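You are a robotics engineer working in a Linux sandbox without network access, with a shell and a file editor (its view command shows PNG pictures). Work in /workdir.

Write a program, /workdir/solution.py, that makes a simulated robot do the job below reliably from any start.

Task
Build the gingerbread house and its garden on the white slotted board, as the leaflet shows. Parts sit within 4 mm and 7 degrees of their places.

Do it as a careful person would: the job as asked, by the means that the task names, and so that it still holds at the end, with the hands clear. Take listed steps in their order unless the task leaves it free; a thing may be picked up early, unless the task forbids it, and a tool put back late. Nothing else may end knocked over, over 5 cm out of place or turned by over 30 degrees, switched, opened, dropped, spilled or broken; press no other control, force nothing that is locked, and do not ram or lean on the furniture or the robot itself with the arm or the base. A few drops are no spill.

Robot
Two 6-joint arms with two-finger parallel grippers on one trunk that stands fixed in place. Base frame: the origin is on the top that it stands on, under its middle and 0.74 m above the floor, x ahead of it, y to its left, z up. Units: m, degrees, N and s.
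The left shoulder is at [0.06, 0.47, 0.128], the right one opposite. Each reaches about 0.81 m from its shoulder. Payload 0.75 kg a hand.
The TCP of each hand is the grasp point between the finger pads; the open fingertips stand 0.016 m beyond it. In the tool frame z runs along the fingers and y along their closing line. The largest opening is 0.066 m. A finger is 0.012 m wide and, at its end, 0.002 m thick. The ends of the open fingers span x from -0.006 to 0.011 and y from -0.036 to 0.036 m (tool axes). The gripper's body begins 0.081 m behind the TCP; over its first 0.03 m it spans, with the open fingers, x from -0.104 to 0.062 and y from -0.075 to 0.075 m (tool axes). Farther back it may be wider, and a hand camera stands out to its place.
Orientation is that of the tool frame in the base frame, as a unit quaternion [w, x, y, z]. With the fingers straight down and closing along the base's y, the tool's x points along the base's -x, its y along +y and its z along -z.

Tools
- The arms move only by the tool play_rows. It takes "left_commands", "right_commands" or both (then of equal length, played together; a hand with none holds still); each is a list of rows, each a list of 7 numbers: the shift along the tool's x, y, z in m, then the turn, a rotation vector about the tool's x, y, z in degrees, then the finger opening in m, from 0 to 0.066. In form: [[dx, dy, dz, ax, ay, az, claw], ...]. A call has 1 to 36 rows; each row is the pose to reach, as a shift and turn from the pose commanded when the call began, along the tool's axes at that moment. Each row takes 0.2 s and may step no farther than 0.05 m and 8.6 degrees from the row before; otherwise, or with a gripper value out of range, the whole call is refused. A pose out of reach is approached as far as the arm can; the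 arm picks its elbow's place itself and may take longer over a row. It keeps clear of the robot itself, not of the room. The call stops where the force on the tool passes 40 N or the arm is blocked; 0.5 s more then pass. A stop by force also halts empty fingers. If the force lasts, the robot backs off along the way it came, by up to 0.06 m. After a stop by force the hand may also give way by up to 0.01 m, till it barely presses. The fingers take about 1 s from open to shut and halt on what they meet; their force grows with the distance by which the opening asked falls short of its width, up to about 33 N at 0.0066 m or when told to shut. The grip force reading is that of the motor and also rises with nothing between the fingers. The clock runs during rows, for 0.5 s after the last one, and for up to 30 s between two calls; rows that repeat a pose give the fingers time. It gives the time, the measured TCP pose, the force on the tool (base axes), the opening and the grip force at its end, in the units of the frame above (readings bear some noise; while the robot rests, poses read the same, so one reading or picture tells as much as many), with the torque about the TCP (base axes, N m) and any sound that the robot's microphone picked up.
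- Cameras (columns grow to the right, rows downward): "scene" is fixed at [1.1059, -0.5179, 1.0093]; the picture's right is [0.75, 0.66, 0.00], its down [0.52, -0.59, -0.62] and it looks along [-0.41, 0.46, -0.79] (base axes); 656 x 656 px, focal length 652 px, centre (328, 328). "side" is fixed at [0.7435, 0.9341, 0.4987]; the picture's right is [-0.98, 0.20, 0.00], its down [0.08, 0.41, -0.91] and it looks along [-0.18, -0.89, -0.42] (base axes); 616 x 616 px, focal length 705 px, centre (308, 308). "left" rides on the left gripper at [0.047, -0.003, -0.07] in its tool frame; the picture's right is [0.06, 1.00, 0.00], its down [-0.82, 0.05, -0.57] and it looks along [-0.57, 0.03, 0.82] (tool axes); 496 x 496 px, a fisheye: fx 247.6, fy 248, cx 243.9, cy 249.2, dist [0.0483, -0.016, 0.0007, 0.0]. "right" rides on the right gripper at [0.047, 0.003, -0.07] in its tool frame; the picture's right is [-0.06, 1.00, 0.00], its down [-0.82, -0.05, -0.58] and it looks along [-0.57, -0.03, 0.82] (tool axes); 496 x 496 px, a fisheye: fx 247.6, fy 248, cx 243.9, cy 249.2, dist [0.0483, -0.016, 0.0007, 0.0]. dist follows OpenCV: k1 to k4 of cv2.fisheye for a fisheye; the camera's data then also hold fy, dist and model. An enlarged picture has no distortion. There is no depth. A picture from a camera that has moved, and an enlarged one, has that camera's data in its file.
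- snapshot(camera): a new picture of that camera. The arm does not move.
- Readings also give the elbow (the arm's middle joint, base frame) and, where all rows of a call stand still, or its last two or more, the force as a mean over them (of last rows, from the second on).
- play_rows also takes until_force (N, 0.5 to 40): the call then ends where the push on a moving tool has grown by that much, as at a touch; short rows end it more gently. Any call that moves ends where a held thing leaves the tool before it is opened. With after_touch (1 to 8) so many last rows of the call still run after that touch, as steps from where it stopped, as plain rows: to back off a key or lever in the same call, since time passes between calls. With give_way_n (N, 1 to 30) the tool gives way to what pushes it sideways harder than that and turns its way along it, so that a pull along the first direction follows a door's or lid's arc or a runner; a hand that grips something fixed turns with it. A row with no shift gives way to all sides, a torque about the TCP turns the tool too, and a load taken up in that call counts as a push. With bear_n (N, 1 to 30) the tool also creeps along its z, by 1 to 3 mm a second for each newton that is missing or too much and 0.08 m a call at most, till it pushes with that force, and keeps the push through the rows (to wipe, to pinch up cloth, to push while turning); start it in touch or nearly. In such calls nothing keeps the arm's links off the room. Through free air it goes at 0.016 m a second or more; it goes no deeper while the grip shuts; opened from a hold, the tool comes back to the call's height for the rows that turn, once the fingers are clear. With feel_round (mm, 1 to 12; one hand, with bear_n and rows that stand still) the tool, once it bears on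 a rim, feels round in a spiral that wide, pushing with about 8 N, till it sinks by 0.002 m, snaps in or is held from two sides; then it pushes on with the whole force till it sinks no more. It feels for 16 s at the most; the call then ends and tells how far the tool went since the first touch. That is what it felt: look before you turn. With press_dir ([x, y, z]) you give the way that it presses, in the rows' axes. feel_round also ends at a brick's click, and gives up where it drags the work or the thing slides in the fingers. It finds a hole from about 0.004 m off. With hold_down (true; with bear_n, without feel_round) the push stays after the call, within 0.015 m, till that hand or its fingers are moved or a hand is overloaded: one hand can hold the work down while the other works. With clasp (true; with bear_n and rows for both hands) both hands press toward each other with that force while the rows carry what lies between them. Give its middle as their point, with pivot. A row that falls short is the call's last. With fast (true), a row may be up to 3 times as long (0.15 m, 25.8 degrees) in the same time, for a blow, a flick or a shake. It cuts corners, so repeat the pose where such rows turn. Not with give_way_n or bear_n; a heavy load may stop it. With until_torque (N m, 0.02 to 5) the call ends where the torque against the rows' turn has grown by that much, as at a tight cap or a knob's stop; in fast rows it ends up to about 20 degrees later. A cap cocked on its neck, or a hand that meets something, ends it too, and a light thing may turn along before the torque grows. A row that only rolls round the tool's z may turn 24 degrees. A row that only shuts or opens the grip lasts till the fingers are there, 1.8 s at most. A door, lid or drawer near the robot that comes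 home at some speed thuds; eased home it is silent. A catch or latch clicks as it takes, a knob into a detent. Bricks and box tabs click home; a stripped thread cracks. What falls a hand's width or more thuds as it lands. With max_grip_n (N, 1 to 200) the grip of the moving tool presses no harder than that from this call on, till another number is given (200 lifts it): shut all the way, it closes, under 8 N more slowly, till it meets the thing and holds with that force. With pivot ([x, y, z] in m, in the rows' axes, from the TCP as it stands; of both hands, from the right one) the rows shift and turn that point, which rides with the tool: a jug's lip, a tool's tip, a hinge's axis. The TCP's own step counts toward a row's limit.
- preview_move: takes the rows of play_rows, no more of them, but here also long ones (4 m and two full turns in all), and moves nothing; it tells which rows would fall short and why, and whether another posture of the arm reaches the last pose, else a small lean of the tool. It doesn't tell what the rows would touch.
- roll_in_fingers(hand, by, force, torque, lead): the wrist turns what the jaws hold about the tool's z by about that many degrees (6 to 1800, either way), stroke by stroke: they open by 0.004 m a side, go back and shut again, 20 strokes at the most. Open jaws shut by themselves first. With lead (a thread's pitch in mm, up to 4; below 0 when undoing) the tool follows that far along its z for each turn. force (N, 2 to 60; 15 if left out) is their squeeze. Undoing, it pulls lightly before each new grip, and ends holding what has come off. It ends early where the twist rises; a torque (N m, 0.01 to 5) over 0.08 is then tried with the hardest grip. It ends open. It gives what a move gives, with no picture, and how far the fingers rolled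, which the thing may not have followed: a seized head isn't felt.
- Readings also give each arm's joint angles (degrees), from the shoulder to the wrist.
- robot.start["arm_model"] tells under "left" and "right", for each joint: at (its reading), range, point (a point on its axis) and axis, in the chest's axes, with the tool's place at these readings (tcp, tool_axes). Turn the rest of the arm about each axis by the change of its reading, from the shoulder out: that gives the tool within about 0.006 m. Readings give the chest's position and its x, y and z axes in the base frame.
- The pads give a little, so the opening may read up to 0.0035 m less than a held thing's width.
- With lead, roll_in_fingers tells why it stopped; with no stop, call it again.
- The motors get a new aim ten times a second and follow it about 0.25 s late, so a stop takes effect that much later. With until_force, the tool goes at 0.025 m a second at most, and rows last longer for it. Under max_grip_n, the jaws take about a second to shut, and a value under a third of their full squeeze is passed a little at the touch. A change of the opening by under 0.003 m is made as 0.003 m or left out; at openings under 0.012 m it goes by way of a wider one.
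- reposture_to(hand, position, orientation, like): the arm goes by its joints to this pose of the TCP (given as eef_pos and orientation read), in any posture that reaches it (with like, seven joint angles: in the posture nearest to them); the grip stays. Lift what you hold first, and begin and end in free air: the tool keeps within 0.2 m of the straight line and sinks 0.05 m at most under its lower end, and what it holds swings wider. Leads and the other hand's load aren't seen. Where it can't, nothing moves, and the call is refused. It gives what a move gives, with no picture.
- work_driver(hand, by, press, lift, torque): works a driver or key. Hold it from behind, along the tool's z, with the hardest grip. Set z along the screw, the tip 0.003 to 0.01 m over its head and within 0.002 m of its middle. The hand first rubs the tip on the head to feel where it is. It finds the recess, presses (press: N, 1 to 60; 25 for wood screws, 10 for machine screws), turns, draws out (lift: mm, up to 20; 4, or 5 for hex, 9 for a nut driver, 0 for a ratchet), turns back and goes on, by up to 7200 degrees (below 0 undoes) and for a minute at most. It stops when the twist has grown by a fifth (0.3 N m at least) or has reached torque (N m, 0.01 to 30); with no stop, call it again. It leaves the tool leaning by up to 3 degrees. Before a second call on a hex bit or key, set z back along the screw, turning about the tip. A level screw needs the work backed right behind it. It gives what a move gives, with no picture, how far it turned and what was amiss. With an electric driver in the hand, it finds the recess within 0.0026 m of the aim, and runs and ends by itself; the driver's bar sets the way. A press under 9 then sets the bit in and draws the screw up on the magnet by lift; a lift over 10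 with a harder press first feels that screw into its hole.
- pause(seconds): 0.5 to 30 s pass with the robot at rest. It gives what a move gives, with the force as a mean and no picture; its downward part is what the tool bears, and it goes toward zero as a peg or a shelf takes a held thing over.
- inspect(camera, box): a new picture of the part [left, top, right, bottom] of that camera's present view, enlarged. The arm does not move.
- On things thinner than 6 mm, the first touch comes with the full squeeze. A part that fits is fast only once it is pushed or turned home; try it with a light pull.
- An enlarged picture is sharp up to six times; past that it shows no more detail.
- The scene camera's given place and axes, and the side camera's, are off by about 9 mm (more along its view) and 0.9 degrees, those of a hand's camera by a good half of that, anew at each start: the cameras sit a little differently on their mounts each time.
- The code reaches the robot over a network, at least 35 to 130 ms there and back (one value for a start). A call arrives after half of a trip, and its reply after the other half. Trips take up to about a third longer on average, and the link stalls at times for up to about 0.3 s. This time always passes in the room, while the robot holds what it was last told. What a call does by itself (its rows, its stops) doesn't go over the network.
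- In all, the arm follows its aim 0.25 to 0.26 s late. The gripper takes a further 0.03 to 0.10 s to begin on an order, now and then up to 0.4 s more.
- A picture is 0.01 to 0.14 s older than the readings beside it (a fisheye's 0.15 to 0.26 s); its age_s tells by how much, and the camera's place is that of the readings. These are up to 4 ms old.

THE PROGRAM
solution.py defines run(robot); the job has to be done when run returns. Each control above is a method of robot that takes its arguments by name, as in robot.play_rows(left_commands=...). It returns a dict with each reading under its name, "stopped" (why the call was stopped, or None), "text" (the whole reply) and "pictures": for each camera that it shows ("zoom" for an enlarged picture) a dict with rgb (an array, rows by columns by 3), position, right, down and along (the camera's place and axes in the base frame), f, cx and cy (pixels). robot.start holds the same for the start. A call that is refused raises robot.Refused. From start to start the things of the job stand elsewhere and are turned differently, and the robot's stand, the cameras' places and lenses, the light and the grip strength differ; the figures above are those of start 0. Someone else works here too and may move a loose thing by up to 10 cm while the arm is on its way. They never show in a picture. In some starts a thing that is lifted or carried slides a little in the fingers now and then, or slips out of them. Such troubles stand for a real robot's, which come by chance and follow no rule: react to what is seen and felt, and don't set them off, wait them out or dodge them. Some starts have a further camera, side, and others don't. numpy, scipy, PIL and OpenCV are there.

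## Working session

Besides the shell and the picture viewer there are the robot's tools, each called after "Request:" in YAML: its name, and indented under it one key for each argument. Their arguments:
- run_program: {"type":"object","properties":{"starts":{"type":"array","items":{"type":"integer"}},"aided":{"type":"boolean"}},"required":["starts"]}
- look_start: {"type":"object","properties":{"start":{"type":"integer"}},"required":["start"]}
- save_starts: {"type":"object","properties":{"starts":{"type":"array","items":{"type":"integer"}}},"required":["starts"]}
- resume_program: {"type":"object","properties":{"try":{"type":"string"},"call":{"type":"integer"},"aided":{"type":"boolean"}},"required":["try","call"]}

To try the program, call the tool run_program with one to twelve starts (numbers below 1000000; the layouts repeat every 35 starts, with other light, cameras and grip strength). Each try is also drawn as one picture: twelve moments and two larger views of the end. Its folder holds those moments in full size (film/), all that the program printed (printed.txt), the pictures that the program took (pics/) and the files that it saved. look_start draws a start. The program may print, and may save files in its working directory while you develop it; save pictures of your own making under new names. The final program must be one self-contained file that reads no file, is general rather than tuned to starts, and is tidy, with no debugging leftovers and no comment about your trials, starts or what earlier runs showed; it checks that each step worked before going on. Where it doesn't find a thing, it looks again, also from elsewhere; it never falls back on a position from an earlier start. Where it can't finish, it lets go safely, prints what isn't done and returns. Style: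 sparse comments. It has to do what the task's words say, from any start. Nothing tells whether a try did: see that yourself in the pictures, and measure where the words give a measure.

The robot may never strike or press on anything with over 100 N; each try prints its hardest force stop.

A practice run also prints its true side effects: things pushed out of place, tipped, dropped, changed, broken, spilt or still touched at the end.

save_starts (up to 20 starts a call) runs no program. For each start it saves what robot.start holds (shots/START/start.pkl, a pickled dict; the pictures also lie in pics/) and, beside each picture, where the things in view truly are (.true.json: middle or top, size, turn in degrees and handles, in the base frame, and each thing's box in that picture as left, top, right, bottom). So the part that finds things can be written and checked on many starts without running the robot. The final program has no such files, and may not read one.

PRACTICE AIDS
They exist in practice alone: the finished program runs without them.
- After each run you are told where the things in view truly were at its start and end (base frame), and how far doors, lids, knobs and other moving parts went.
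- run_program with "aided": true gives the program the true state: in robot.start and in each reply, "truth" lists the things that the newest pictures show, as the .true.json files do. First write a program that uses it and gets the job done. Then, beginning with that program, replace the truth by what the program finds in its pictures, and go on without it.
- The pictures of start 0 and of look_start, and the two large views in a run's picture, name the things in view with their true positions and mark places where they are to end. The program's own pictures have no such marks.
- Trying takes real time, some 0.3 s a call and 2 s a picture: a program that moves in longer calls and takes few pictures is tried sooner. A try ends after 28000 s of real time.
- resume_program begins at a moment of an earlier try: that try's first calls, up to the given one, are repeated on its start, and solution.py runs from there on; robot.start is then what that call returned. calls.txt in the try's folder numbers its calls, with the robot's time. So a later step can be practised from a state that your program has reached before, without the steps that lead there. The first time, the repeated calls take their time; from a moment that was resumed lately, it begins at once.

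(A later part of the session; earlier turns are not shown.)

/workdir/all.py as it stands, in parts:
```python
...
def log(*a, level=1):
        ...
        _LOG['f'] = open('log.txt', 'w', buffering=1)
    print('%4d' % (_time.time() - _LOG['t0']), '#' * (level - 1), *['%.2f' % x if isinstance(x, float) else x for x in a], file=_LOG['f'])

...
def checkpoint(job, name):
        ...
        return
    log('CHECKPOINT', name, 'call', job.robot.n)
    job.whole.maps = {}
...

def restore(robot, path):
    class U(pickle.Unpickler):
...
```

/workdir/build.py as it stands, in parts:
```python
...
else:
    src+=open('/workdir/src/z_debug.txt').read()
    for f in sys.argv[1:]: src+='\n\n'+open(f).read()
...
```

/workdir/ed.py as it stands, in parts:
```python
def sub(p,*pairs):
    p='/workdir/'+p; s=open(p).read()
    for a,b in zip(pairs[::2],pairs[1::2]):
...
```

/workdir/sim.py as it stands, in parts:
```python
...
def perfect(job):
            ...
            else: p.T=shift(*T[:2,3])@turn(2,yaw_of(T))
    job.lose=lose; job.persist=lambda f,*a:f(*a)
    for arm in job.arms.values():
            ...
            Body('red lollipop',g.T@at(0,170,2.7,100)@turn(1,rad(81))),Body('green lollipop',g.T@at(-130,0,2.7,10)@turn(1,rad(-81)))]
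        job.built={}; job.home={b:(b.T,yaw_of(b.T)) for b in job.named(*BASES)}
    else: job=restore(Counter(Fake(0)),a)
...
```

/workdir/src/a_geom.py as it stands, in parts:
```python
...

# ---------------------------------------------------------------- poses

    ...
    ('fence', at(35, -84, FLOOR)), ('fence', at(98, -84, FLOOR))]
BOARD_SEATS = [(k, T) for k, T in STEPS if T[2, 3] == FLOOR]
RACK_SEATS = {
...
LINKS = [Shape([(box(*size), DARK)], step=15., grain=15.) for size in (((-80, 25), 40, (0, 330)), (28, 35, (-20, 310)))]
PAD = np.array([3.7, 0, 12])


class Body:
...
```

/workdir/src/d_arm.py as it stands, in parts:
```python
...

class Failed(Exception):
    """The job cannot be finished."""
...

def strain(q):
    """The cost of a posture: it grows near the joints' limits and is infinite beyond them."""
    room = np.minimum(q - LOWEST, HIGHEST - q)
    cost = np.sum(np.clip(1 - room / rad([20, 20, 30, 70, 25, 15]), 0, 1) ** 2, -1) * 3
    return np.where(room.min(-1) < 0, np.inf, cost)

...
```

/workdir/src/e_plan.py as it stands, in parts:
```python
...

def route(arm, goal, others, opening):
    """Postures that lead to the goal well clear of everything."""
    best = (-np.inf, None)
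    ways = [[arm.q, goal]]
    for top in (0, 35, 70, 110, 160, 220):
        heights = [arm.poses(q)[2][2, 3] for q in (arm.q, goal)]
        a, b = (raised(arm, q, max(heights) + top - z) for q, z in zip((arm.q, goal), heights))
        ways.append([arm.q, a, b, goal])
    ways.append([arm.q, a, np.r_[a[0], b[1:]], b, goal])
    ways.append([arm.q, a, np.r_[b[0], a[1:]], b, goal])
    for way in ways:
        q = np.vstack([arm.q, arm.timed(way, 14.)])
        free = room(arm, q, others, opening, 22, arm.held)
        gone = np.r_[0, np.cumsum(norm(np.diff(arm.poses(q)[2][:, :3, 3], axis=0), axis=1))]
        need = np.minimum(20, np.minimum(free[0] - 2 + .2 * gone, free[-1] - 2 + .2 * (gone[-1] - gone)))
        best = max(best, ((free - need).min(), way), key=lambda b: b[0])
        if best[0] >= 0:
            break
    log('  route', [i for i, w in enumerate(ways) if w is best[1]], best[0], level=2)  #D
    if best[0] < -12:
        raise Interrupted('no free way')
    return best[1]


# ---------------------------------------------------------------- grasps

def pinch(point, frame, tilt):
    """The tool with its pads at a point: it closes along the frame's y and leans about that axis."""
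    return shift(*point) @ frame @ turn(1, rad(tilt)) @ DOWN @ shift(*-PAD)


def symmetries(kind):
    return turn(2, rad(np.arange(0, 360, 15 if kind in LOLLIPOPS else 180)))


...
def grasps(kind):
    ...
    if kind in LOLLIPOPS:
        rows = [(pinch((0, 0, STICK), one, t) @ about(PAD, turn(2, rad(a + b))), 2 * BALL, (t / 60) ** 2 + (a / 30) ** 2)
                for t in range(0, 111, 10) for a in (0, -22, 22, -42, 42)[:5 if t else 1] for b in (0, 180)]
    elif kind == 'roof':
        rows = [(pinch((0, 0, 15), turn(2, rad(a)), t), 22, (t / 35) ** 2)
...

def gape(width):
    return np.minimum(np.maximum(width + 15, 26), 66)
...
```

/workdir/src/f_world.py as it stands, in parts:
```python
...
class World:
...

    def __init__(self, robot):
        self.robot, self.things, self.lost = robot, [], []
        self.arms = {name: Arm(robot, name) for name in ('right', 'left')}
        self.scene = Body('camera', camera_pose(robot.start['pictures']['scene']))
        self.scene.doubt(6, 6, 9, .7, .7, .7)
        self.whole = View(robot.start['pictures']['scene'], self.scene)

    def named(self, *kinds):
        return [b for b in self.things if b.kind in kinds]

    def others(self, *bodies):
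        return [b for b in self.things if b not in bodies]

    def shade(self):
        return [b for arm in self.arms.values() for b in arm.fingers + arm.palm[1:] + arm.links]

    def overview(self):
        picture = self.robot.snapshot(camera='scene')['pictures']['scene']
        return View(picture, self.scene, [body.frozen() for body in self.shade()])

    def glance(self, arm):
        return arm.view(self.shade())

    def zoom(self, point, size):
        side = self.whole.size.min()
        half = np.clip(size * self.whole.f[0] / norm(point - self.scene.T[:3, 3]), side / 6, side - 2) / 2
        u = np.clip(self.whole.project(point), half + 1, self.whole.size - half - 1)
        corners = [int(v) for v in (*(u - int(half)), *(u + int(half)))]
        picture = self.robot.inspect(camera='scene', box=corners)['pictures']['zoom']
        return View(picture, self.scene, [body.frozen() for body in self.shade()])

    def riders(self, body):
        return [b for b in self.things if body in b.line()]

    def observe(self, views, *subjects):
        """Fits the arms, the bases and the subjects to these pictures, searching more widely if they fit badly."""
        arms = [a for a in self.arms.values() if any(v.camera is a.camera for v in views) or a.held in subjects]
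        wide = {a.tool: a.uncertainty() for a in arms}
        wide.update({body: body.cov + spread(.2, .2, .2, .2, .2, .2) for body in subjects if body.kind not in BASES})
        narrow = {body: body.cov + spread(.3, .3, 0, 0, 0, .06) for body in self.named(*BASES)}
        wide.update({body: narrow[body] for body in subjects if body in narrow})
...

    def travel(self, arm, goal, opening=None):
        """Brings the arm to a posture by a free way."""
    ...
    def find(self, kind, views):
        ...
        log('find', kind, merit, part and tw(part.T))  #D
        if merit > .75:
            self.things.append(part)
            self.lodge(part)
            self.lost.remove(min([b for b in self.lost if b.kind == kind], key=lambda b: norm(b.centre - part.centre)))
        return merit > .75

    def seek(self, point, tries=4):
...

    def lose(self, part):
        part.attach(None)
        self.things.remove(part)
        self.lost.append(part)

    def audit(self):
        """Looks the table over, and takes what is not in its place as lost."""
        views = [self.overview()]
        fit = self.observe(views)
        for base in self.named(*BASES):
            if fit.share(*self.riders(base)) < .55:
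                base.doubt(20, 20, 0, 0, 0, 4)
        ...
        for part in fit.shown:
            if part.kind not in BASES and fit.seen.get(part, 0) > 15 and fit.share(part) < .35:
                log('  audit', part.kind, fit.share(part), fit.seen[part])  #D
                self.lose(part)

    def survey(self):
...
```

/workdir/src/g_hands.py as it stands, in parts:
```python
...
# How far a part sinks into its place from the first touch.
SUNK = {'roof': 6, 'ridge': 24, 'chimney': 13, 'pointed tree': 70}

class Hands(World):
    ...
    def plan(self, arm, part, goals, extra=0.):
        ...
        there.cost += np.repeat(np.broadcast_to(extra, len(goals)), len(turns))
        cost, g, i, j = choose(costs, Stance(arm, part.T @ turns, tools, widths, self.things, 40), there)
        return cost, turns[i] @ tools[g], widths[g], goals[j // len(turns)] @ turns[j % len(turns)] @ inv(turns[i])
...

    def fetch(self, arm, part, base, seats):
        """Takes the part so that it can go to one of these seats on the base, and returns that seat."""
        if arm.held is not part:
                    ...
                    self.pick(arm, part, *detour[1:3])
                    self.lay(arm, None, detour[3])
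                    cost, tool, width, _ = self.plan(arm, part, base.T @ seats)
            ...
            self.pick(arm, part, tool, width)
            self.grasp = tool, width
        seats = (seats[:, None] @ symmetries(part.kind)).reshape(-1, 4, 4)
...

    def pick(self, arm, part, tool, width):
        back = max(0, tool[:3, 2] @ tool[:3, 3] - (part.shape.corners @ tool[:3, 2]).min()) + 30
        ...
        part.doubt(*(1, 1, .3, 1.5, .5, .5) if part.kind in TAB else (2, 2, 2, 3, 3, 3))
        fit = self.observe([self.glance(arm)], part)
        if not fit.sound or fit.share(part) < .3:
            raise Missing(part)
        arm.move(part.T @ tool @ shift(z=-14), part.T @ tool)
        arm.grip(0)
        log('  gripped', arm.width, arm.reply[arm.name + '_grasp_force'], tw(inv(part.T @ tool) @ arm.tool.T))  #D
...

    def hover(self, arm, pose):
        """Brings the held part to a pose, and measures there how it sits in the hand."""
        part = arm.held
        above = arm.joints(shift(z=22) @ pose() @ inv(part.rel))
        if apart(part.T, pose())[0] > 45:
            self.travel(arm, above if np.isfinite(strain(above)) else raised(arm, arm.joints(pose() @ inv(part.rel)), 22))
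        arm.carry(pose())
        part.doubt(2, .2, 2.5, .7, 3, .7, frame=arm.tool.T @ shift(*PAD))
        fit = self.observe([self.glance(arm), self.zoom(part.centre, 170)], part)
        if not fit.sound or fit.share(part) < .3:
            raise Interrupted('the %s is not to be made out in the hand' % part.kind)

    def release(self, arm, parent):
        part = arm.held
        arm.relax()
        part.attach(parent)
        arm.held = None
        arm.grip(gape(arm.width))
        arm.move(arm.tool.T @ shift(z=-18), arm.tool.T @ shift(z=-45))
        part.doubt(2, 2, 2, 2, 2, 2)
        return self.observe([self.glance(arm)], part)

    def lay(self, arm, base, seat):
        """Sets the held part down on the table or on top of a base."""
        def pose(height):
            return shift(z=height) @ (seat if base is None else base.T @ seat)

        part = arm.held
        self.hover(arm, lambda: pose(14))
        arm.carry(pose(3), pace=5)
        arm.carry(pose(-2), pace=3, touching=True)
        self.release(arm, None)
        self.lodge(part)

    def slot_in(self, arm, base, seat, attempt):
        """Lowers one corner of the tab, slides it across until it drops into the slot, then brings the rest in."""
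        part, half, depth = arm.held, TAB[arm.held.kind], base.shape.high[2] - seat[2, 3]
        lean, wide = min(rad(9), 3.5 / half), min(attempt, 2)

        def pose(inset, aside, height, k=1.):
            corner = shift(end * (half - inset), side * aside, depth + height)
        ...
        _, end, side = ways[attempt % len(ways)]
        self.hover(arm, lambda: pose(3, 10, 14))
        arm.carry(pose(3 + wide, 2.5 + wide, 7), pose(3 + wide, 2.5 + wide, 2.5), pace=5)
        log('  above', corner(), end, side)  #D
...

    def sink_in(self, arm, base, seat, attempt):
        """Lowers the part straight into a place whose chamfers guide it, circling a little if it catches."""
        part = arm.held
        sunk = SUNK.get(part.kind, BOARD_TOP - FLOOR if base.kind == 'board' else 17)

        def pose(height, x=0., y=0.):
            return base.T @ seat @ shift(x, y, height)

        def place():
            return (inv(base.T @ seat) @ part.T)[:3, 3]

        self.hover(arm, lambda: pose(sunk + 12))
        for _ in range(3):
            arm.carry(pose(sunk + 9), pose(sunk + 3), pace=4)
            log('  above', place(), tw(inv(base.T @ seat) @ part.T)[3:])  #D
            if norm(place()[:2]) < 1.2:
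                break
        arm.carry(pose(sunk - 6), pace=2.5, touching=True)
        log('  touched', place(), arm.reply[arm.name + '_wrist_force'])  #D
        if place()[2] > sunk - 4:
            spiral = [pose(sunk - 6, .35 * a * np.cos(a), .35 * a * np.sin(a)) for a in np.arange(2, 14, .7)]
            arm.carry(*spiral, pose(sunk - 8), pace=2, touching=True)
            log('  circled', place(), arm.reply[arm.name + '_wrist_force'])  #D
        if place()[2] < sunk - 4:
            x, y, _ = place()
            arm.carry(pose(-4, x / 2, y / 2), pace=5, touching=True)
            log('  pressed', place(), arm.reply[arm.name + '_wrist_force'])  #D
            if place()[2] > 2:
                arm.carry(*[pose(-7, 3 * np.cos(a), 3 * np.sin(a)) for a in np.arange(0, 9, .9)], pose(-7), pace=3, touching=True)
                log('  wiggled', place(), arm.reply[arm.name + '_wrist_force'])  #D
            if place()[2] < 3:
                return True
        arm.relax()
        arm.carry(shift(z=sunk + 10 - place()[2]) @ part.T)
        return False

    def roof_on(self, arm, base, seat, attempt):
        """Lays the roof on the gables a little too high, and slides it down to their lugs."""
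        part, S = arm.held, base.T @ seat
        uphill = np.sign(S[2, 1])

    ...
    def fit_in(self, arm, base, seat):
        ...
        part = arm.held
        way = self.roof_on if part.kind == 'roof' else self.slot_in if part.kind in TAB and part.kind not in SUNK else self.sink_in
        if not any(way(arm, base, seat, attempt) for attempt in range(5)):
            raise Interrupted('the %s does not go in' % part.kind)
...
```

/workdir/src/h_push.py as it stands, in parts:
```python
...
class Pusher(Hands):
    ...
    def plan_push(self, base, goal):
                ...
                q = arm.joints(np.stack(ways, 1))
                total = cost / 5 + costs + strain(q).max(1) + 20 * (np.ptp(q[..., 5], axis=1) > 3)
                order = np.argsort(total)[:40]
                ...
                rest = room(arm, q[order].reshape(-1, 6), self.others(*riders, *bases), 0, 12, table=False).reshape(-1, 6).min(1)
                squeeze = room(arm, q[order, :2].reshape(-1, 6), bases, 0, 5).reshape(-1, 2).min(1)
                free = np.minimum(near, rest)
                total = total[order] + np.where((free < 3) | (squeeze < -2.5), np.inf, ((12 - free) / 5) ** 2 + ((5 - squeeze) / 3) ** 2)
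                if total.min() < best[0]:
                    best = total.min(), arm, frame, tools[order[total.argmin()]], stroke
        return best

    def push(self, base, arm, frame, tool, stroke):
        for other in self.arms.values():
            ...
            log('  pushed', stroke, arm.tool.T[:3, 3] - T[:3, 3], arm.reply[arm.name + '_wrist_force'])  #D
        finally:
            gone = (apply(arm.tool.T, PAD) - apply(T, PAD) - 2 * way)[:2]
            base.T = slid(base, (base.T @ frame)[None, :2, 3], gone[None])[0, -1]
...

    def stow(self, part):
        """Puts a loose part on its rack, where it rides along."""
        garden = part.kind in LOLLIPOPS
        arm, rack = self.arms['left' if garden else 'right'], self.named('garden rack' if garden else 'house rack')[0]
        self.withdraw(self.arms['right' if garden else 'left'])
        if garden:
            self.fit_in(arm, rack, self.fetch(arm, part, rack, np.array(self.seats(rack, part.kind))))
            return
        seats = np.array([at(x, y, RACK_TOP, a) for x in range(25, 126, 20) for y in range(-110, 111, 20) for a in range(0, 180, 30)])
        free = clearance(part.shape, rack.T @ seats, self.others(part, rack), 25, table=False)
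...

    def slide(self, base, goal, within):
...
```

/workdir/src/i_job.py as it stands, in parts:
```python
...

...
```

```bash
cd /workdir && cp -r src src_bak1 && cat > /tmp/e.py <<'EOF'
import sys; sys.path.insert(0,'/workdir')
from ed import *
sub('src/d_arm.py',
'''class Failed(Exception):''','''class Awkward(Interrupted):
    """A part has to be put down and taken anew."""


class Failed(Exception):''',
'''def strain(q):
    """The cost of a posture: it grows near the joints' limits and is infinite beyond them."""''',
'''def strain(q, slack=0.):
    """The cost of a posture: it grows near the joints' limits and is infinite beyond them."""''',
'''np.where(room.min(-1) < 0, np.inf, cost)''','''np.where(room.min(-1) < -slack, np.inf, cost)''')

between('src/e_plan.py','def route(','# ------------','''def route(arm, goal, others, opening):
    """Postures that lead to the goal well clear of everything."""
    def backed(q):
        p = arm.joints(arm.poses(q)[2] @ shift(z=-35))
        return p if np.isfinite(strain(p)) and abs(p[5] - q[5]) < 1 else q

    def ways():
        for first, last in (([arm.q], [goal]), ([arm.q, backed(arm.q)], [backed(goal), goal])):
            yield first + last
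            ends = first[-1], last[0]
            heights = [arm.poses(q)[2][2, 3] for q in ends]
            for top in (0, 35, 70, 110, 160, 220):
                a, b = (raised(arm, q, max(heights) + top - z) for q, z in zip(ends, heights))
                yield first + [a, b] + last
            yield first + [a, np.r_[a[0], b[1:]], b] + last
            yield first + [a, np.r_[b[0], a[1:]], b] + last

    best = (-np.inf, None)
    for way in ways():
        q = np.vstack([arm.q, arm.timed(way, 14.)])
        free = room(arm, q, others, opening, 22, arm.held)
        gone = np.r_[0, np.cumsum(norm(np.diff(arm.poses(q)[2][:, :3, 3], axis=0), axis=1))]
        need = np.minimum(20, np.minimum(free[0] - 2 + .2 * gone, free[-1] - 2 + .2 * (gone[-1] - gone)))
        if np.all(free > np.minimum(need - 1, 1)):
            best = max(best, ((free - need).min(), way), key=lambda b: b[0])
        if best[0] >= 0:
            break
    log('  route', len(best[1] or ()), best[0], level=2)  #D
    if best[1] is None:
        raise Interrupted('no free way')
    return best[1]


''')
sub('src/e_plan.py',
'''        rows = [(pinch((0, 0, STICK), one, t) @ about(PAD, turn(2, rad(a + b))), 2 * BALL, (t / 60) ** 2 + (a / 30) ** 2)
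                for t in range(0, 111, 10) for a in (0, -22, 22, -42, 42)[:5 if t else 1] for b in (0, 180)]
''','''        for t, a, b in itertools.product(range(10, 111, 10), (0, -22, 22, -42, 42), (0, 180)):
            tool = pinch((0, 0, STICK), one, t) @ about(PAD, turn(2, rad(a + b))) @ shift(z=2)
            # The stick must not hide behind the ball from the hand's camera.
            shown = np.degrees(np.arccos(-tool[2, :3] @ SIGHT))
            if shown > 28:
                rows.append((tool, 2 * BALL, (t / 60) ** 2 + (a / 30) ** 2 + (max(42 - shown, 0) / 10) ** 2 + (max(shown - 75, 0) / 40) ** 2))
''',
'''def gape(width):''','''def astray(part, T):
    """How far a part's middle is from where it would be at this pose, and by what angle it is turned from it."""
    trace = np.trace(inv(T) @ part.T @ symmetries(part.kind), axis1=1, axis2=2).max()
    return norm(part.centre - apply(T, part.shape.centre)), np.arccos(min(trace / 2 - 1, 1))


def gape(width):''')
sub('src/a_geom.py','''PAD = np.array([3.7, 0, 12])
''','''PAD = np.array([3.7, 0, 12])
SIGHT = unit(PAD - [47, 0, -70])
''')

sub('src/f_world.py',
'''        self.robot, self.things, self.lost = robot, [], []
''','''        self.robot, self.things, self.lost, self.table = robot, [], [], Body('table', np.eye(4))
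        self.rng, self.setbacks = np.random.default_rng(0), 0
''',
'''    def shade(self):''','''    def whim(self, count):
        """Random costs that lead to other plans after a setback."""
        return self.rng.random(count) * min(self.setbacks, 3)

    def shade(self):''',
'''        if merit > .75:
            self.things.append(part)
            self.lodge(part)
            self.lost.remove(min([b for b in self.lost if b.kind == kind], key=lambda b: norm(b.centre - part.centre)))
        return merit > .75
''','''        if merit > .75:
            found = min([b for b in self.lost if b.kind == kind], key=lambda b: norm(b.centre - part.centre))
            found.T, found.cov = part.T, part.cov
            self.regain(found)
''',
'''    def lose(self, part):
        part.attach(None)
        self.things.remove(part)
        self.lost.append(part)
''','''    def lose(self, part):
        if part in self.things:
            part.attach(None)
            self.things.remove(part)
            self.lost.append(part)

    def regain(self, part):
        self.lost.remove(part)
        self.things.append(part)
        self.lodge(part)
''',
'''            if part.kind not in BASES and fit.seen.get(part, 0) > 15 and fit.share(part) < .35:
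                log('  audit', part.kind, fit.share(part), fit.seen[part])  #D
                self.lose(part)
''','''            held = any(arm.held is part for arm in self.arms.values())
            if part.kind not in BASES and not held and fit.seen.get(part, 0) > 15 and fit.share(part) < .35:
                log('  audit', part.kind, fit.share(part), fit.seen[part], colour_match(part, views, self.others(part)))  #D
                if colour_match(part, views, self.others(part)) < .15:
                    self.lose(part)
''',
'''    def travel(self, arm, goal, opening=None):''','''    def tell_sides(self, chimney, views):
        """Turns the chimney's model by a quarter if its notch shows on the other sides."""
        support = []
        for _ in range(2):
            fit = Fit(views, [chimney], {chimney: spread(1, 1, 1, 2, 2, 2)}, self.things, spacing=1.5).refine()
            fit.undo()
            support.append(fit.support.get(chimney, 0))
            chimney.rel = chimney.rel @ turn(2, np.pi / 2)
        chimney.rel = chimney.rel @ turn(2, np.pi / 2 if support[1] > support[0] else np.pi)
        log('  sides', support)  #D

    def travel(self, arm, goal, opening=None):''')

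sub('src/g_hands.py',
"'ridge': 24","'ridge': 26",
'''choose(costs, Stance(arm, part.T @ turns''','''choose(costs + self.whim(len(costs)), Stance(arm, part.T @ turns''',
'''self.lay(arm, None, detour[3])''','''self.lay(arm, self.table, detour[3][None])''',
'''    def fetch(self, arm, part, base, seats):
        """Takes the part so that it can go to one of these seats on the base, and returns that seat."""''',
'''    def fetch(self, arm, part, base, seats):
        """Takes the part so that it can go to one of these seats on the base."""''')
between('src/g_hands.py','''            self.grasp = tool, width''','''    def pick(''','''
    def destination(self, arm, base, seats):
        """The seat, with the part turned one way or another, that suits best as the part sits in the hand."""
        part = arm.held
        seats = (seats[:, None] @ symmetries(part.kind)).reshape(-1, 4, 4)
        T = base.T @ seats @ inv(part.rel)
        q = arm.joints(np.stack([T, T @ shift(z=-18), T @ shift(z=-45), shift(z=SUNK.get(part.kind, 14) + 25) @ T], 1))
        cost = strain(q, rad(3)).max(1) + 20 * (np.ptp(q[..., 5], axis=1) > 3) + .4 * norm(q[:, 0] - arm.q, axis=1)
        best = np.argsort(cost)[:min(30, np.isfinite(cost).sum())]
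        if len(best):
            free = room(arm, q[best, :3].reshape(-1, 6), self.others(part), gape(arm.width), 9).reshape(-1, 3).min(1)
            cost = cost[best] + np.where(free < -2.5, np.inf, ((9 - free) / 3.5) ** 2)
            if cost.min() < np.inf:
                return seats[best[cost.argmin()]]
        raise Awkward('the %s sits badly in the hand' % part.kind)

''')
sub('src/g_hands.py',
'''        fit = self.observe([self.glance(arm)], part)
        if not fit.sound or fit.share(part) < .3:
            raise Missing(part)
        arm.move(part.T @ tool @ shift(z=-14), part.T @ tool)
''','''        fit = self.observe([self.glance(arm)], part)
        if not fit.sound or fit.share(part) < .3:
            raise Missing(part)
        arm.move(part.T @ tool @ shift(z=-14), part.T @ tool)
''')
between('src/g_hands.py','''    def hover(''','''    def slot_in(''','''    def hover(self, arm, pose):
        """Brings the held part to a pose and measures there how it sits in the hand; tells if that is as expected."""
        part = arm.held
        above = arm.joints(shift(z=22) @ pose() @ inv(part.rel))
        if apart(part.T, pose())[0] > 45 or apart(part.T, pose())[1] > rad(25):
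            self.travel(arm, above if np.isfinite(strain(above)) else raised(arm, arm.joints(pose() @ inv(part.rel)), 22))
        arm.carry(pose())
        part.doubt(*(1.5, .2, 1.5, 3, 5, 3) if part.shape.ball else (2, .2, 2.5, .7, 3, .7), frame=arm.tool.T @ shift(*PAD))
        expected, views = part.rel, [self.glance(arm), self.zoom(part.centre, 170)]
        fit = self.observe(views, part)
        if not fit.sound or fit.share(part) < .3:
            raise Interrupted('the %s is not to be made out in the hand' % part.kind)
        if part.kind == 'chimney':
            self.tell_sides(part, views)
        far, turned = apart(expected, part.rel)
        return far < 7 and turned < rad(9)

    def release(self, arm, parent):
        part = arm.held
        arm.relax()
        part.attach(parent)
        arm.held = None
        arm.grip(gape(arm.width))
        arm.move(arm.tool.T @ shift(z=-18), arm.tool.T @ shift(z=-45))
        part.doubt(2, 2, 2, 2, 2, 2)
        views = [self.glance(arm)] + [self.zoom(part.centre, 200) for _ in range(part.kind == 'roof')]
        fit = self.observe(views, part)
        if fit.sound and fit.seen.get(part, 0) > 20 and fit.share(part) < .2:
            raise Missing(part)

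    def lay(self, arm, base, seats):
        """Sets the held part down on the table or on top of a base."""
        def pose(height):
            return shift(z=height) @ base.T @ seat

        part = arm.held
        for _ in range(3):
            seat = self.destination(arm, base, seats)
            if self.hover(arm, lambda: pose(14)):
                break
        arm.carry(pose(3), pace=5)
        arm.carry(pose(-2), pace=3, touching=True)
        self.release(arm, None)
        self.lodge(part)

''')
sub('src/g_hands.py',
'''        self.hover(arm, lambda: pose(3, 10, 14))
''','''        if not self.hover(arm, lambda: pose(3, 10, 14)):
            return False
''')
between('src/g_hands.py','''    def sink_in(''',None,'''    def sink_in(self, arm, base, seat, attempt):
        """Lowers the part straight into a place whose chamfers guide it, trying a little aside if it catches."""
        part = arm.held
        sunk = SUNK.get(part.kind, BOARD_TOP - FLOOR if base.kind == 'board' else 17)

        def pose(height, x=0., y=0.):
            return base.T @ seat @ shift(x, y, height)

        def place():
            return (inv(base.T @ seat) @ part.T)[:3, 3]

        if not self.hover(arm, lambda: pose(sunk + (20 if part.shape.ball else 12))):
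            return False
        for tap, aside in enumerate((0, .9, 1.3), 3 * attempt):
            aim = aside * np.array([np.cos(2.4 * tap), np.sin(2.4 * tap)])
            for _ in range(3):
                arm.carry(pose(sunk + 8, *aim), pose(sunk + 3, *aim), pace=4)
                log('  above', aim, place(), tw(inv(base.T @ seat) @ part.T)[3:])  #D
                if norm(place()[:2] - aim) < 1.2:
                    break
            arm.carry(pose(sunk - 6, *aim), pace=2.5, touching=True)
            log('  touched', place(), arm.reply[arm.name + '_wrist_force'])  #D
            if place()[2] < sunk - 3.5:
                x, y, _ = place()
                arm.carry(pose(-4, x / 2, y / 2), pace=5, touching=True)
                log('  pressed', place(), arm.reply[arm.name + '_wrist_force'])  #D
                if 2 < place()[2] < sunk - 6:
                    arm.carry(*[pose(-7, 3 * np.cos(a), 3 * np.sin(a)) for a in np.arange(0, 9, .9)], pose(-7), pace=3, touching=True)
                    log('  wiggled', place(), arm.reply[arm.name + '_wrist_force'])  #D
                if place()[2] < 3:
                    return True
                break
        arm.relax()
        arm.carry(shift(z=sunk + 10 - place()[2]) @ part.T)
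        return False

    def roof_on(self, arm, base, seat, attempt):
        """Lays the roof on the gables a little too high, and slides it down to their lugs."""
        part, uphill, along = arm.held, np.sign(seat[2, 1]), 0.

        def pose(up, height):
            return base.T @ seat @ shift(along, uphill * up, height)

        if not self.hover(arm, lambda: pose(5, 20)):
            return False
        for _ in range(3):
            arm.carry(pose(3.5, 9), pose(3.5, 4), pace=5)
            log('  above', tw(inv(base.T @ seat) @ part.T), uphill)  #D
            arm.carry(pose(3.5, -1.5), pose(-1.5, -2), pace=2, touching=True)
            log('  laid', tw(inv(base.T @ seat) @ part.T), arm.reply[arm.name + '_wrist_force'])  #D
            off = (inv(base.T @ seat) @ part.T)[:3, 3]
            if abs(off[0]) < 1.3 + .2 * attempt and norm(off) < 4.5:
                return True
            along -= .6 * off[0]
            arm.carry(part.T @ shift(0, uphill * 3, 6), pace=5)
        return False

    def fit_in(self, arm, base, seats):
        """Puts the held part into one of these seats, lets go, and returns that seat."""
        part = arm.held
        way = self.roof_on if part.kind == 'roof' else self.slot_in if part.kind in TAB and part.kind not in SUNK else self.sink_in
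        for attempt in range(6):
            seat = self.destination(arm, base, seats)
            if way(arm, base, seat, attempt):
                self.release(arm, base)
                log('RESULT', part.kind, tw(inv(seat) @ part.rel), attempt)  #D
                return seat
        raise Awkward('the %s does not go in' % part.kind)
''')

sub('src/h_push.py',
'''                total = cost / 5 + costs + strain''','''                total = cost / 5 + costs + self.whim(len(costs)) + strain''',
'''bases, 0, 5).reshape(-1, 2).min(1)''','''bases, 0, 12, table=False).reshape(-1, 2).min(1)''',
'''((12 - free) / 5) ** 2 + ((5 - squeeze) / 3) ** 2)
                if total.min() < best[0]:
                    best = total.min(), arm, frame, tools[order[total.argmin()]], stroke
''','''((12 - free) / 5) ** 2 + ((12 - squeeze) / 5) ** 2)
                if total.min() < best[0]:
                    i = total.argmin()
                    best = total[i], arm, frame, tools[order[i]], stroke, max(1 + squeeze[i] / 2, 2)
''')
between('src/h_push.py','''    def push(self''','''        finally:''','''    def push(self, base, arm, frame, tool, stroke, standoff):
        for other in self.arms.values():
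            if other is not arm:
                self.withdraw(other)

        def start(gap):
            return base.T @ frame @ shift(-gap) @ tool

        self.travel(arm, arm.joints(start(standoff) @ shift(z=-55)), 0)
        for gap in standoff + np.array([0, 4, -2]):
            arm.move(start(gap) @ shift(z=-35))
            if not self.observe([self.glance(arm)]).sound:
                raise Interrupted('the %s is not to be seen' % base.kind)
            T = start(gap)
            arm.move(T @ shift(z=-20), T @ shift(z=-15), pace=7)
            arm.move(T, pace=5, touching=True)
            log('  at edge', gap, arm.tool.T[:3, 3] - T[:3, 3], arm.reply[arm.name + '_wrist_force'])  #D
            if apply(arm.tool.T, PAD)[2] < apply(T, PAD)[2] + 4:
                break
        else:
            arm.move(T @ shift(z=-35))
            raise Interrupted('the fingertip does not get down beside the %s' % base.kind)
        T, way = start(0), np.r_[unit(stroke), 0]
        try:
            arm.move(T, pace=4, touching=True, force=4 * way)
            arm.move(shift(*stroke) @ T, pace=9, touching=True, force=8 * way)
            log('  pushed', stroke, arm.tool.T[:3, 3] - T[:3, 3], arm.reply[arm.name + '_wrist_force'])  #D
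''')
sub('src/h_push.py','''apply(T, PAD) - 2 * way)[:2]''','''apply(T, PAD))[:2]''')
between('src/h_push.py','''    def stow(self''','''    def slide(''','''    def stow(self, part):
        """Puts a part on its rack, where it rides along and can be taken anew."""
        garden = [kind for kind, _ in STEPS].index(part.kind) in GARDEN
        rack = self.named('garden rack' if garden else 'house rack')[0]
        arm = next((a for a in self.arms.values() if a.held is part), self.arms['left' if garden else 'right'])
        self.withdraw(self.arms['right' if arm.side > 0 else 'left'])
        if part.kind in TAB or part.kind in LOLLIPOPS:
            put, seats = self.fit_in, np.array(self.seats(rack, part.kind))
        else:
            seats = np.array([at(x, y, RACK_TOP, a) for x in range(25, 126, 20) for y in range(-110, 111, 20) for a in range(0, 180, 30)])
            free = clearance(part.shape, rack.T @ seats, self.others(part, rack), 25, table=False)
            overhang = (np.abs(apply(seats, part.shape.corners)[..., :2]) - rack.shape.high[:2]).max((1, 2))
            merit = np.where(free > 4, free - np.maximum(overhang, 0), -np.inf)
            put, seats = self.lay, seats[np.argsort(-merit)[:min(40, np.isfinite(merit).sum())]]
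        if not len(seats):
            raise Interrupted('there is no room for the %s on its rack' % part.kind)
        self.fetch(arm, part, rack, seats)
        put(arm, rack, seats)

''')
sub('src/a_geom.py','''BOARD_SEATS =''','''BUILDING, GARDEN = range(9), range(9, 20)
BOARD_SEATS =''')
sub('src/g_hands.py','''SUNK.get(part.kind, BOARD_TOP - FLOOR if base.kind == 'board' else 17)''','''SUNK.get(part.kind, BOARD_TOP - FLOOR) if base.kind == 'board' else 17''',
'''        way = self.roof_on if part.kind == 'roof' else self.slot_in if part.kind in TAB and part.kind not in SUNK else self.sink_in
''','''        slotted = part.kind in TAB and (part.kind not in SUNK or base.kind != 'board')
        way = self.slot_in if slotted else self.roof_on if part.kind == 'roof' else self.sink_in
''')

between('src/i_job.py','''    def persist(''','''    def bench(''','''    def __init__(self, robot):
        super().__init__(robot)
        self.built, self.home = {}, {}

    def persist(self, action, *args):
        """Carries an action out; after a trouble it takes stock and tries again."""
        trouble = None
        for self.setbacks in range(7):
            try:
                if trouble:
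                    self.recover(trouble)
                return action(*args)
            except Interrupted as error:
                trouble = error
                troubled(self, action, trouble)  #D
        raise Failed(trouble)

    def recover(self, trouble):
        if isinstance(trouble, Missing):
            self.lose(trouble.args[0])
        for arm in self.arms.values():
            if arm.held:
                arm.grip(0)
                if arm.width < 3:
                    self.lose(arm.held)
                    arm.held = None
            self.withdraw(arm)
        self.take_stock()
        for arm in self.arms.values():
            if arm.held and isinstance(trouble, Awkward):
                try:
                    self.stow(arm.held)
                except Awkward:
                    if arm.held.kind not in TAB:
                        self.lay(arm, self.table, self.resting_places(arm, arm.held))

    def take_stock(self):
        """Finds what has moved, and strikes off the steps whose parts turn up away from their places."""
        self.audit()
        self.hunt()
        board = self.named('board')[0]
        for i, part in list(self.built.items()):
            far, turned = astray(part, board.T @ STEPS[i][1])
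            if part in self.things and (far > 7 or turned > rad(15)):
                log('UNBUILT', part.kind, far, np.degrees(turned))  #D
                del self.built[i]
                continue
            if part in self.lost:
                self.regain(part)
            part.parent, part.rel = board, STEPS[i][1]

''')
between('src/i_job.py','''    def step(self''',None,'''    def step(self, arm, i):
        board, (kind, seat) = self.named('board')[0], STEPS[i]
        self.withdraw(self.arms['left' if arm.side < 0 else 'right'])
        if arm.held and arm.held.kind != kind:
            self.stow(arm.held)
        parts = [p for p in self.named(kind) if p not in self.built.values()]
        if not parts:
            raise Interrupted('no %s is to be found' % kind)
        goals = (board.T @ seat)[None]
        part = arm.held or min(parts, key=lambda p: (p.parent is not board, parts[1:] and self.plan(arm, p, goals)[0]))
        if kind in LOLLIPOPS and not arm.held and part.T[2, 2] < .9 and self.plan(arm, part, goals)[0] > 5:
            self.stow(part)
        self.fetch(arm, part, board, seat[None])
        seat = self.fit_in(arm, board, seat[None])
        far, turned = astray(part, board.T @ seat)
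        if far > (3 if kind == 'roof' else 8) or turned > rad(6 if kind == 'roof' else 15):
            raise Interrupted('the %s is not in its place' % kind)
        part.rel, self.built[i] = seat, part
        checkpoint(self, 'step%d' % i)  #D

    def build(self, arm, steps):
        for _ in range(3):
            for i in steps:
                if i not in self.built:
                    self.persist(self.step, arm, i)
            self.persist(self.withdraw, arm)
            self.persist(self.take_stock)
            if all(i in self.built for i in steps):
                return
        raise Failed('parts do not stay in their places')

    def work(self):
        right, left = self.arms['right'], self.arms['left']
        if not self.home:  #D
            pass  #D
        if not self.things:
            self.survey()
            self.home = {b: (b.T, yaw_of(b.T)) for b in self.named(*BASES)}
            checkpoint(self, 'survey')  #D
        board, house, garden = [self.named(k)[0] for k in BASES]
        if 0 not in self.built:
            self.benches = {right: self.bench(right, BUILDING), left: self.bench(left, GARDEN)}
            self.make_room(left, garden, self.benches[left])
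            self.make_room(right, house, self.benches[right])
            self.persist(self.slide, board, self.benches[right], 15)
            checkpoint(self, 'house')  #D
        if 9 not in self.built:
            self.build(right, BUILDING)
            self.persist(self.slide, board, self.benches[left], 15)
            checkpoint(self, 'garden')  #D
        self.build(left, GARDEN)
        checkpoint(self, 'built')  #D
        for base in (board, house, garden):
            self.persist(self.slide, base, self.home[base][0], 25)
        for arm in self.arms.values():
            self.persist(self.withdraw, arm)
        log('DONE', [round(float(miss(b.T, self.home[b][0]))) for b in self.home])  #D
''')
sub('src/i_job.py','''        if not self.home:  #D
            pass  #D
''','','np.degrees(yaw_of(rack.T)) * .3), 12)','np.degrees(yaw_of(rack.T)) * .3), 22)')
sub('src/z_debug.txt',
'''    print('%4d' % (_time.time() - _LOG['t0']), ''','''    print('%4d' % (_time.time() - _LOG['t0']), ''',
'''    log('CHECKPOINT', name, 'call', job.robot.n)''','''    log('CHECKPOINT', name, 'call', job.robot.n, 'cpu %d' % _time.process_time(), 'robot t', max(a.reply.get('t', 0) for a in job.arms.values()))''',
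'''def restore(robot, path):''','''class Abort(Exception):
    pass


def troubled(job, action, trouble):
    log('TROUBLE', action.__name__, repr(trouble)[:300], getattr(trouble.args[0], 'kind', ''), 'call', job.robot.n, 'at', [f.name for f in traceback.extract_tb(trouble.__traceback__)][1:])
    checkpoint(job, 'trouble%d' % job.robot.n)
    _LOG['troubles'] = _LOG.get('troubles', 0) + 1
    if _LOG['troubles'] >= _LOG.get('limit', 99) or job.setbacks >= _LOG.get('row', 99) or _time.time() - _LOG['t0'] > _LOG.get('budget', 1e9):
        raise Abort()


def restore(robot, path):''')
open('/workdir/x3.py','w').write('''RESUME = None
_LOG.update(limit=5, row=2, budget=2700)


def run(robot):
    try:
        robot = Counter(robot)
        job = restore(robot, RESUME) if RESUME else Job(robot)
        job.work()
    except Exception:
        log(traceback.format_exc()); print(traceback.format_exc()[-200:])
''')
EOF
python3 /tmp/e.py && python3 build.py x3.py && sed -i "s/job.built={}; job.home/job.home/; s/job.lose=lose;/job.lose=lose; job.tell_sides=job.audit=lambda *a:None;/" sim.py && time python3 sim.py 2 2>&1 | cut -c1-150 | tail -45
```

```text
2185 lines
===== 2
   3  bench right 3.09 [ 425. -170.    0.    0.    0.   94.]
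  12  bench left 3.14 [425. 170.   0.   0.   0.  94.]
  13  FETCH red lollipop 3.32 [ 1.73 -0.   50.  ] tilt 60.00
  13  FETCH green lollipop 4.66 [-1.73  0.   50.  ] tilt 60.00
  14  PUSH garden rack [520. 280.   0.   0.   0.   0.] to [465.  459.6   0.    0.    0.    0. ] 2.67 ('left', array([  33., -120.]), array([ -0. ,  28
  15  PUSH house rack [ 514.6 -331.2    0.     0.     0.     2.3] to [ 465.  -479.6    0.     0.     0.     0.7] 2.66 ('right', array([ 54., 140.]), a
  15  PUSH board [480. -29.   0.   0.   0.  94.] to [ 425. -170.    0.    0.    0.   94.] 2.05 ('left', array([135., -60.]), array([-46.6,  -0. , 173.
  16  FETCH wall 0.00 [ 0.  0. 51.] tilt 0.00
  16  FETCH wall 0.01 [ 0.  0. 51.] tilt 0.00
  16  FETCH gable 0.02 [ 0.  0. 52.] tilt 0.00
  17  FETCH gable 0.03 [ 0.  0. 52.] tilt 0.00
  18  FETCH door 3.83 [ 0.   1.5 38. ] tilt 18.00
  20  FETCH roof 2.32 [ 0. -0. 15.] tilt 20.00
  20  FETCH roof 1.00 [ 0.  0. 15.] tilt 0.00
  21  FETCH ridge 2.03 [18.  0. 36.] tilt 0.00
  22  FETCH chimney 0.39 [ 0.  0. 21.] tilt 0.00
  22  PUSH board [ 428.3 -171.2    0.     0.     0.    94. ] to [425. 170.   0.   0.   0.  94.] 0.69 ('right', array([-135.,   10.]), array([  0., -15
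  22  PUSH board [427.9  -0.7   0.    0.    0.   92.9] to [425. 170.   0.   0.   0.  94.] 1.41 ('right', array([-135.,    0.]), array([-46.6,  -0. , 1
  22  FETCH notched tree 0.28 [ 0.   0.  42.5] tilt 0.00
  24  FETCH pointed tree 2.64 [-18.   0.  36.] tilt 10.00
  25  FETCH snowman 0.04 [ 0.  0. 48.] tilt 0.00
  25  FETCH man 1.01 [ 6.   0.  45.2] tilt 20.00
  27  FETCH blue lollipop 1.45 [-0.25 -0.25 49.03] tilt 10.00
  29  FETCH red lollipop 1.93 [-1.    0.   49.27] tilt 30.00
  32  FETCH green lollipop 0.69 [-0.35  0.   49.03] tilt 10.00
  36  FETCH fence 3.22 [ 6. -0. 32.] tilt 10.00
  38  FETCH fence 2.02 [12. -0. 32.] tilt 20.00
  39  FETCH fence 0.13 [ 0.  0. 27.] tilt 10.00
  39  FETCH fence 0.03 [ 0.  0. 27.] tilt 0.00
  39  PUSH board [421.8 169.6   0.    0.    0.   95.6] to [480. -29.   0.   0.   0.  94.] 1.82 ('left', array([135.,  20.]), array([  0., -15.,   0.])
  39  PUSH house rack [ 467.2 -480.1    0.     0.     0.     0.3] to [ 514.6 -331.2    0.     0.     0.     2.3] 1.04 ('right', array([ -40.5, -140. ]
  40  PUSH garden rack [470.5 461.2   0.    0.    0.    0.4] to [520. 280.   0.   0.   0.   0.] 0.79 ('left', array([-33., 120.]), array([-23.5,  -0. 
  40  DONE [8, 3, 2]
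rows [3145] [8, 3, 2]
real	0m41.045s
user	0m40.646s
sys	0m0.170s
```

Request:
run_program:
  starts: [6,8,13,14]

```text
start 6: the program ran to its end; ended at 576 s after 288 calls; force stops 0; side effects: none; picture: runs/017_start6/film.png
truly, at the start (base frame, m): slotted house board middle [0.521, -0.018, 0.01], turned 90.0 degrees; gingerbread wall middle [0.48, -0.403, 0.041], turned 90.0 degrees; gingerbread wall middle [0.42, -0.227, 0.041], turned 90.0 degrees; gingerbread gable middle [0.48, -0.26, 0.056], turned 90.0 degrees; gingerbread gable middle [0.42, -0.37, 0.056], turned 90.0 degrees; chocolate door biscuit middle [0.538, -0.427, 0.034], turned 90.0 degrees; gingerbread roof middle [0.637, -0.424, 0.026], turned -149.0 degrees; gingerbread roof middle [0.618, -0.206, 0.026], turned -178.0 degrees; gingerbread ridge middle [0.538, -0.25, 0.026], turned 90.0 degrees; gingerbread chimney middle [0.538, -0.362, 0.031], turned 90.0 degrees; notched tree biscuit middle [0.457, 0.234, 0.047], turned 82.0 degrees; pointed tree biscuit middle [0.471, 0.343, 0.047], turned 82.0 degrees; gingerbread man middle [0.571, 0.274, 0.038], turned 82.0 degrees; snowman biscuit middle [0.582, 0.353, 0.037], turned 82.0 degrees; gingerbread fence middle [0.614, 0.186, 0.027], turned 82.0 degrees; gingerbread fence middle [0.625, 0.267, 0.027], turned 82.0 degrees
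truly, at the end (base frame, m): slotted house board middle [0.447, -0.197, 0.01], turned 90.0 degrees; gingerbread wall middle [0.412, -0.256, 0.042], turned -180.0 degrees; gingerbread wall middle [0.412, -0.178, 0.042], turned -180.0 degrees; gingerbread gable middle [0.367, -0.217, 0.057], turned 90.0 degrees; gingerbread gable middle [0.458, -0.217, 0.057], turned 90.0 degrees; chocolate door biscuit middle [0.469, -0.217, 0.035], turned -89.0 degrees; gingerbread roof middle [0.412, -0.254, 0.102], turned -180.0 degrees; gingerbread roof middle [0.412, -0.179, 0.102], turned -180.0 degrees; gingerbread ridge middle [0.412, -0.217, 0.113], turned -180.0 degrees; gingerbread chimney middle [0.412, -0.217, 0.138], turned -180.0 degrees; notched tree biscuit middle [0.373, 0.471, 0.047], turned 90.0 degrees; pointed tree biscuit middle [0.374, 0.581, 0.047], turned 89.0 degrees; gingerbread man middle [0.481, 0.526, 0.038], turned 90.0 degrees; snowman biscuit middle [0.482, 0.605, 0.037], turned 90.0 degrees; gingerbread fence middle [0.534, 0.443, 0.027], turned 90.0 degrees; gingerbread fence middle [0.535, 0.525, 0.027], turned 89.0 degrees
  File "solution.py", line 1953, in persist
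    troubled(self, action, trouble)  #D
    ~~~~~~~~^^^^^^^^^^^^^^^^^^^^^^^
  File "solution.py", line 2162, in troubled
    raise Abort()
<run_path>.Abort

start 8: the program ran to its end; ended at 178 s after 73 calls; force stops 0; side effects: none; picture: runs/017_start8/film.png
truly, at the start (base frame, m): slotted house board middle [0.465, -0.005, 0.01], turned 90.0 degrees; gingerbread wall middle [0.432, -0.414, 0.041], turned 92.0 degrees; gingerbread wall middle [0.366, -0.24, 0.041], turned 92.0 degrees; gingerbread gable middle [0.427, -0.271, 0.056], turned 92.0 degrees; gingerbread gable middle [0.371, -0.383, 0.056], turned 92.0 degrees; chocolate door biscuit middle [0.49, -0.436, 0.034], turned 92.0 degrees; gingerbread roof middle [0.603, -0.454, 0.026], turned -172.0 degrees; gingerbread roof middle [0.577, -0.238, 0.026], turned -137.0 degrees; gingerbread ridge middle [0.485, -0.259, 0.026], turned 92.0 degrees; gingerbread chimney middle [0.491, -0.385, 0.031], turned 101.0 degrees; notched tree biscuit middle [0.416, 0.221, 0.047], turned 91.0 degrees; pointed tree biscuit middle [0.415, 0.331, 0.047], turned 91.0 degrees; gingerbread man middle [0.523, 0.277, 0.038], turned 91.0 degrees; snowman biscuit middle [0.522, 0.357, 0.037], turned 91.0 degrees; gingerbread fence middle [0.578, 0.196, 0.027], turned 91.0 degrees; gingerbread fence middle [0.577, 0.278, 0.027], turned 91.0 degrees
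truly, at the end (base frame, m): slotted house board middle [0.465, -0.005, 0.01], turned 90.0 degrees; gingerbread wall middle [0.432, -0.414, 0.041], turned 92.0 degrees; gingerbread wall middle [0.366, -0.24, 0.041], turned 92.0 degrees; gingerbread gable middle [0.427, -0.271, 0.056], turned 92.0 degrees; gingerbread gable middle [0.371, -0.383, 0.056], turned 92.0 degrees; chocolate door biscuit middle [0.49, -0.436, 0.034], turned 92.0 degrees; gingerbread roof middle [0.603, -0.454, 0.026], turned -172.0 degrees; gingerbread roof middle [0.577, -0.238, 0.026], turned -137.0 degrees; gingerbread ridge middle [0.485, -0.259, 0.026], turned 92.0 degrees; gingerbread chimney middle [0.491, -0.385, 0.031], turned 101.0 degrees; notched tree biscuit middle [0.416, 0.221, 0.047], turned 91.0 degrees; pointed tree biscuit middle [0.415, 0.331, 0.047], turned 91.0 degrees; gingerbread man middle [0.523, 0.277, 0.038], turned 91.0 degrees; snowman biscuit middle [0.522, 0.357, 0.037], turned 91.0 degrees; gingerbread fence middle [0.578, 0.196, 0.027], turned 91.0 degrees; gingerbread fence middle [0.577, 0.278, 0.027], turned 91.0 degrees
  File "solution.py", line 1953, in persist
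    troubled(self, action, trouble)  #D
    ~~~~~~~~^^^^^^^^^^^^^^^^^^^^^^^
  File "solution.py", line 2162, in troubled
    raise Abort()
<run_path>.Abort

start 13: the program ran to its end; ended at 1039 s after 496 calls; force stops 0; side effects: none; picture: runs/017_start13/film.png
truly, at the start (base frame, m): slotted house board middle [0.454, -0.016, 0.01], turned -176.0 degrees; gingerbread wall middle [0.406, -0.41, 0.041], turned 85.0 degrees; gingerbread wall middle [0.362, -0.23, 0.041], turned 85.0 degrees; gingerbread gable middle [0.419, -0.268, 0.056], turned 85.0 degrees; gingerbread gable middle [0.35, -0.372, 0.056], turned 85.0 degrees; chocolate door biscuit middle [0.462, -0.439, 0.034], turned 85.0 degrees; gingerbread roof middle [0.588, -0.421, 0.025], turned -5.0 degrees; gingerbread roof middle [0.552, -0.26, 0.026], turned 85.0 degrees; gingerbread ridge middle [0.477, -0.263, 0.026], turned 85.0 degrees; gingerbread chimney middle [0.466, -0.399, 0.031], turned -15.0 degrees; notched tree biscuit middle [0.386, 0.249, 0.047], turned 89.0 degrees; pointed tree biscuit middle [0.387, 0.359, 0.047], turned 89.0 degrees; gingerbread man middle [0.494, 0.302, 0.038], turned 89.0 degrees; snowman biscuit middle [0.495, 0.382, 0.037], turned 89.0 degrees; gingerbread fence middle [0.547, 0.22, 0.027], turned 89.0 degrees; gingerbread fence middle [0.546, 0.302, 0.027], turned 89.0 degrees
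truly, at the end (base frame, m): slotted house board middle [0.416, 0.115, 0.01], turned -173.0 degrees; gingerbread wall middle [0.479, 0.087, 0.042], turned 96.0 degrees; gingerbread wall middle [0.401, 0.079, 0.042], turned 96.0 degrees; gingerbread gable middle [0.445, 0.038, 0.057], turned -173.0 degrees; gingerbread gable middle [0.435, 0.128, 0.057], turned -173.0 degrees; chocolate door biscuit middle [0.433, 0.14, 0.035], turned 6.0 degrees; gingerbread roof middle [0.478, 0.087, 0.102], turned 97.0 degrees; gingerbread roof middle [0.403, 0.081, 0.102], turned 97.0 degrees; gingerbread ridge middle [0.441, 0.083, 0.113], turned 97.0 degrees; gingerbread chimney middle [0.441, 0.083, 0.138], turned 96.0 degrees; notched tree biscuit middle [0.328, 0.05, 0.048], turned -173.0 degrees; pointed tree biscuit middle [0.329, 0.05, 0.062], turned -83.0 degrees; gingerbread man middle [0.378, 0.143, 0.034], turned 7.0 degrees; snowman biscuit middle [0.308, 0.125, 0.038], turned 6.0 degrees; gingerbread fence middle [0.549, 0.302, 0.027], turned 90.0 degrees; gingerbread fence middle [0.546, 0.384, 0.027], turned 90.0 degrees
  File "solution.py", line 1953, in persist
    troubled(self, action, trouble)  #D
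    ~~~~~~~~^^^^^^^^^^^^^^^^^^^^^^^
  File "solution.py", line 2162, in troubled
    raise Abort()
<run_path>.Abort

start 14: the program ran to its end; ended at 970 s after 431 calls; force stops 0; side effects: gh roof a on the floor; picture: runs/017_start14/film.png
truly, at the start (base frame, m): slotted house board middle [0.512, 0.039, 0.01], turned -92.0 degrees; gingerbread wall middle [0.458, -0.359, 0.041], turned 94.0 degrees; gingerbread wall middle [0.385, -0.188, 0.041], turned 94.0 degrees; gingerbread gable middle [0.447, -0.216, 0.056], turned 94.0 degrees; gingerbread gable middle [0.395, -0.33, 0.056], turned 94.0 degrees; chocolate door biscuit middle [0.517, -0.378, 0.034], turned 94.0 degrees; gingerbread roof middle [0.608, -0.407, 0.025], turned 76.0 degrees; gingerbread roof middle [0.604, -0.205, 0.026], turned 154.0 degrees; gingerbread ridge middle [0.504, -0.202, 0.026], turned 94.0 degrees; gingerbread chimney middle [0.513, -0.314, 0.031], turned 94.0 degrees; notched tree biscuit middle [0.397, 0.312, 0.047], turned 79.0 degrees; pointed tree biscuit middle [0.419, 0.42, 0.047], turned 79.0 degrees; gingerbread man middle [0.514, 0.344, 0.038], turned 79.0 degrees; snowman biscuit middle [0.53, 0.423, 0.037], turned 79.0 degrees; gingerbread fence middle [0.551, 0.253, 0.027], turned 79.0 degrees; gingerbread fence middle [0.567, 0.334, 0.027], turned 79.0 degrees
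truly, at the end (base frame, m): slotted house board middle [0.449, -0.125, 0.01], turned -94.0 degrees; gingerbread wall middle [0.488, -0.069, 0.042], turned -3.0 degrees; gingerbread wall middle [0.483, -0.146, 0.042], turned 176.0 degrees; gingerbread gable middle [0.53, -0.111, 0.057], turned 86.0 degrees; gingerbread gable middle [0.441, -0.104, 0.057], turned 86.0 degrees; chocolate door biscuit middle [0.428, -0.103, 0.035], turned -94.0 degrees; gingerbread roof middle [0.863, -0.993, -0.728], turned 159.0 degrees; gingerbread roof middle [0.483, -0.145, 0.102], turned 176.0 degrees; gingerbread ridge middle [0.481, -0.357, 0.026], turned 91.0 degrees; gingerbread chimney middle [0.484, -0.468, 0.031], turned 91.0 degrees; notched tree biscuit middle [0.382, 0.409, 0.047], turned 87.0 degrees; pointed tree biscuit middle [0.388, 0.519, 0.047], turned 87.0 degrees; gingerbread man middle [0.492, 0.459, 0.038], turned 87.0 degrees; snowman biscuit middle [0.497, 0.539, 0.037], turned 86.0 degrees; gingerbread fence middle [0.542, 0.374, 0.027], turned 87.0 degrees; gingerbread fence middle [0.546, 0.456, 0.027], turned 87.0 degrees
  File "solution.py", line 1953, in persist
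    troubled(self, action, trouble)  #D
    ~~~~~~~~^^^^^^^^^^^^^^^^^^^^^^^
  File "solution.py", line 2162, in troubled
    raise Abort()
<run_path>.Abort
```

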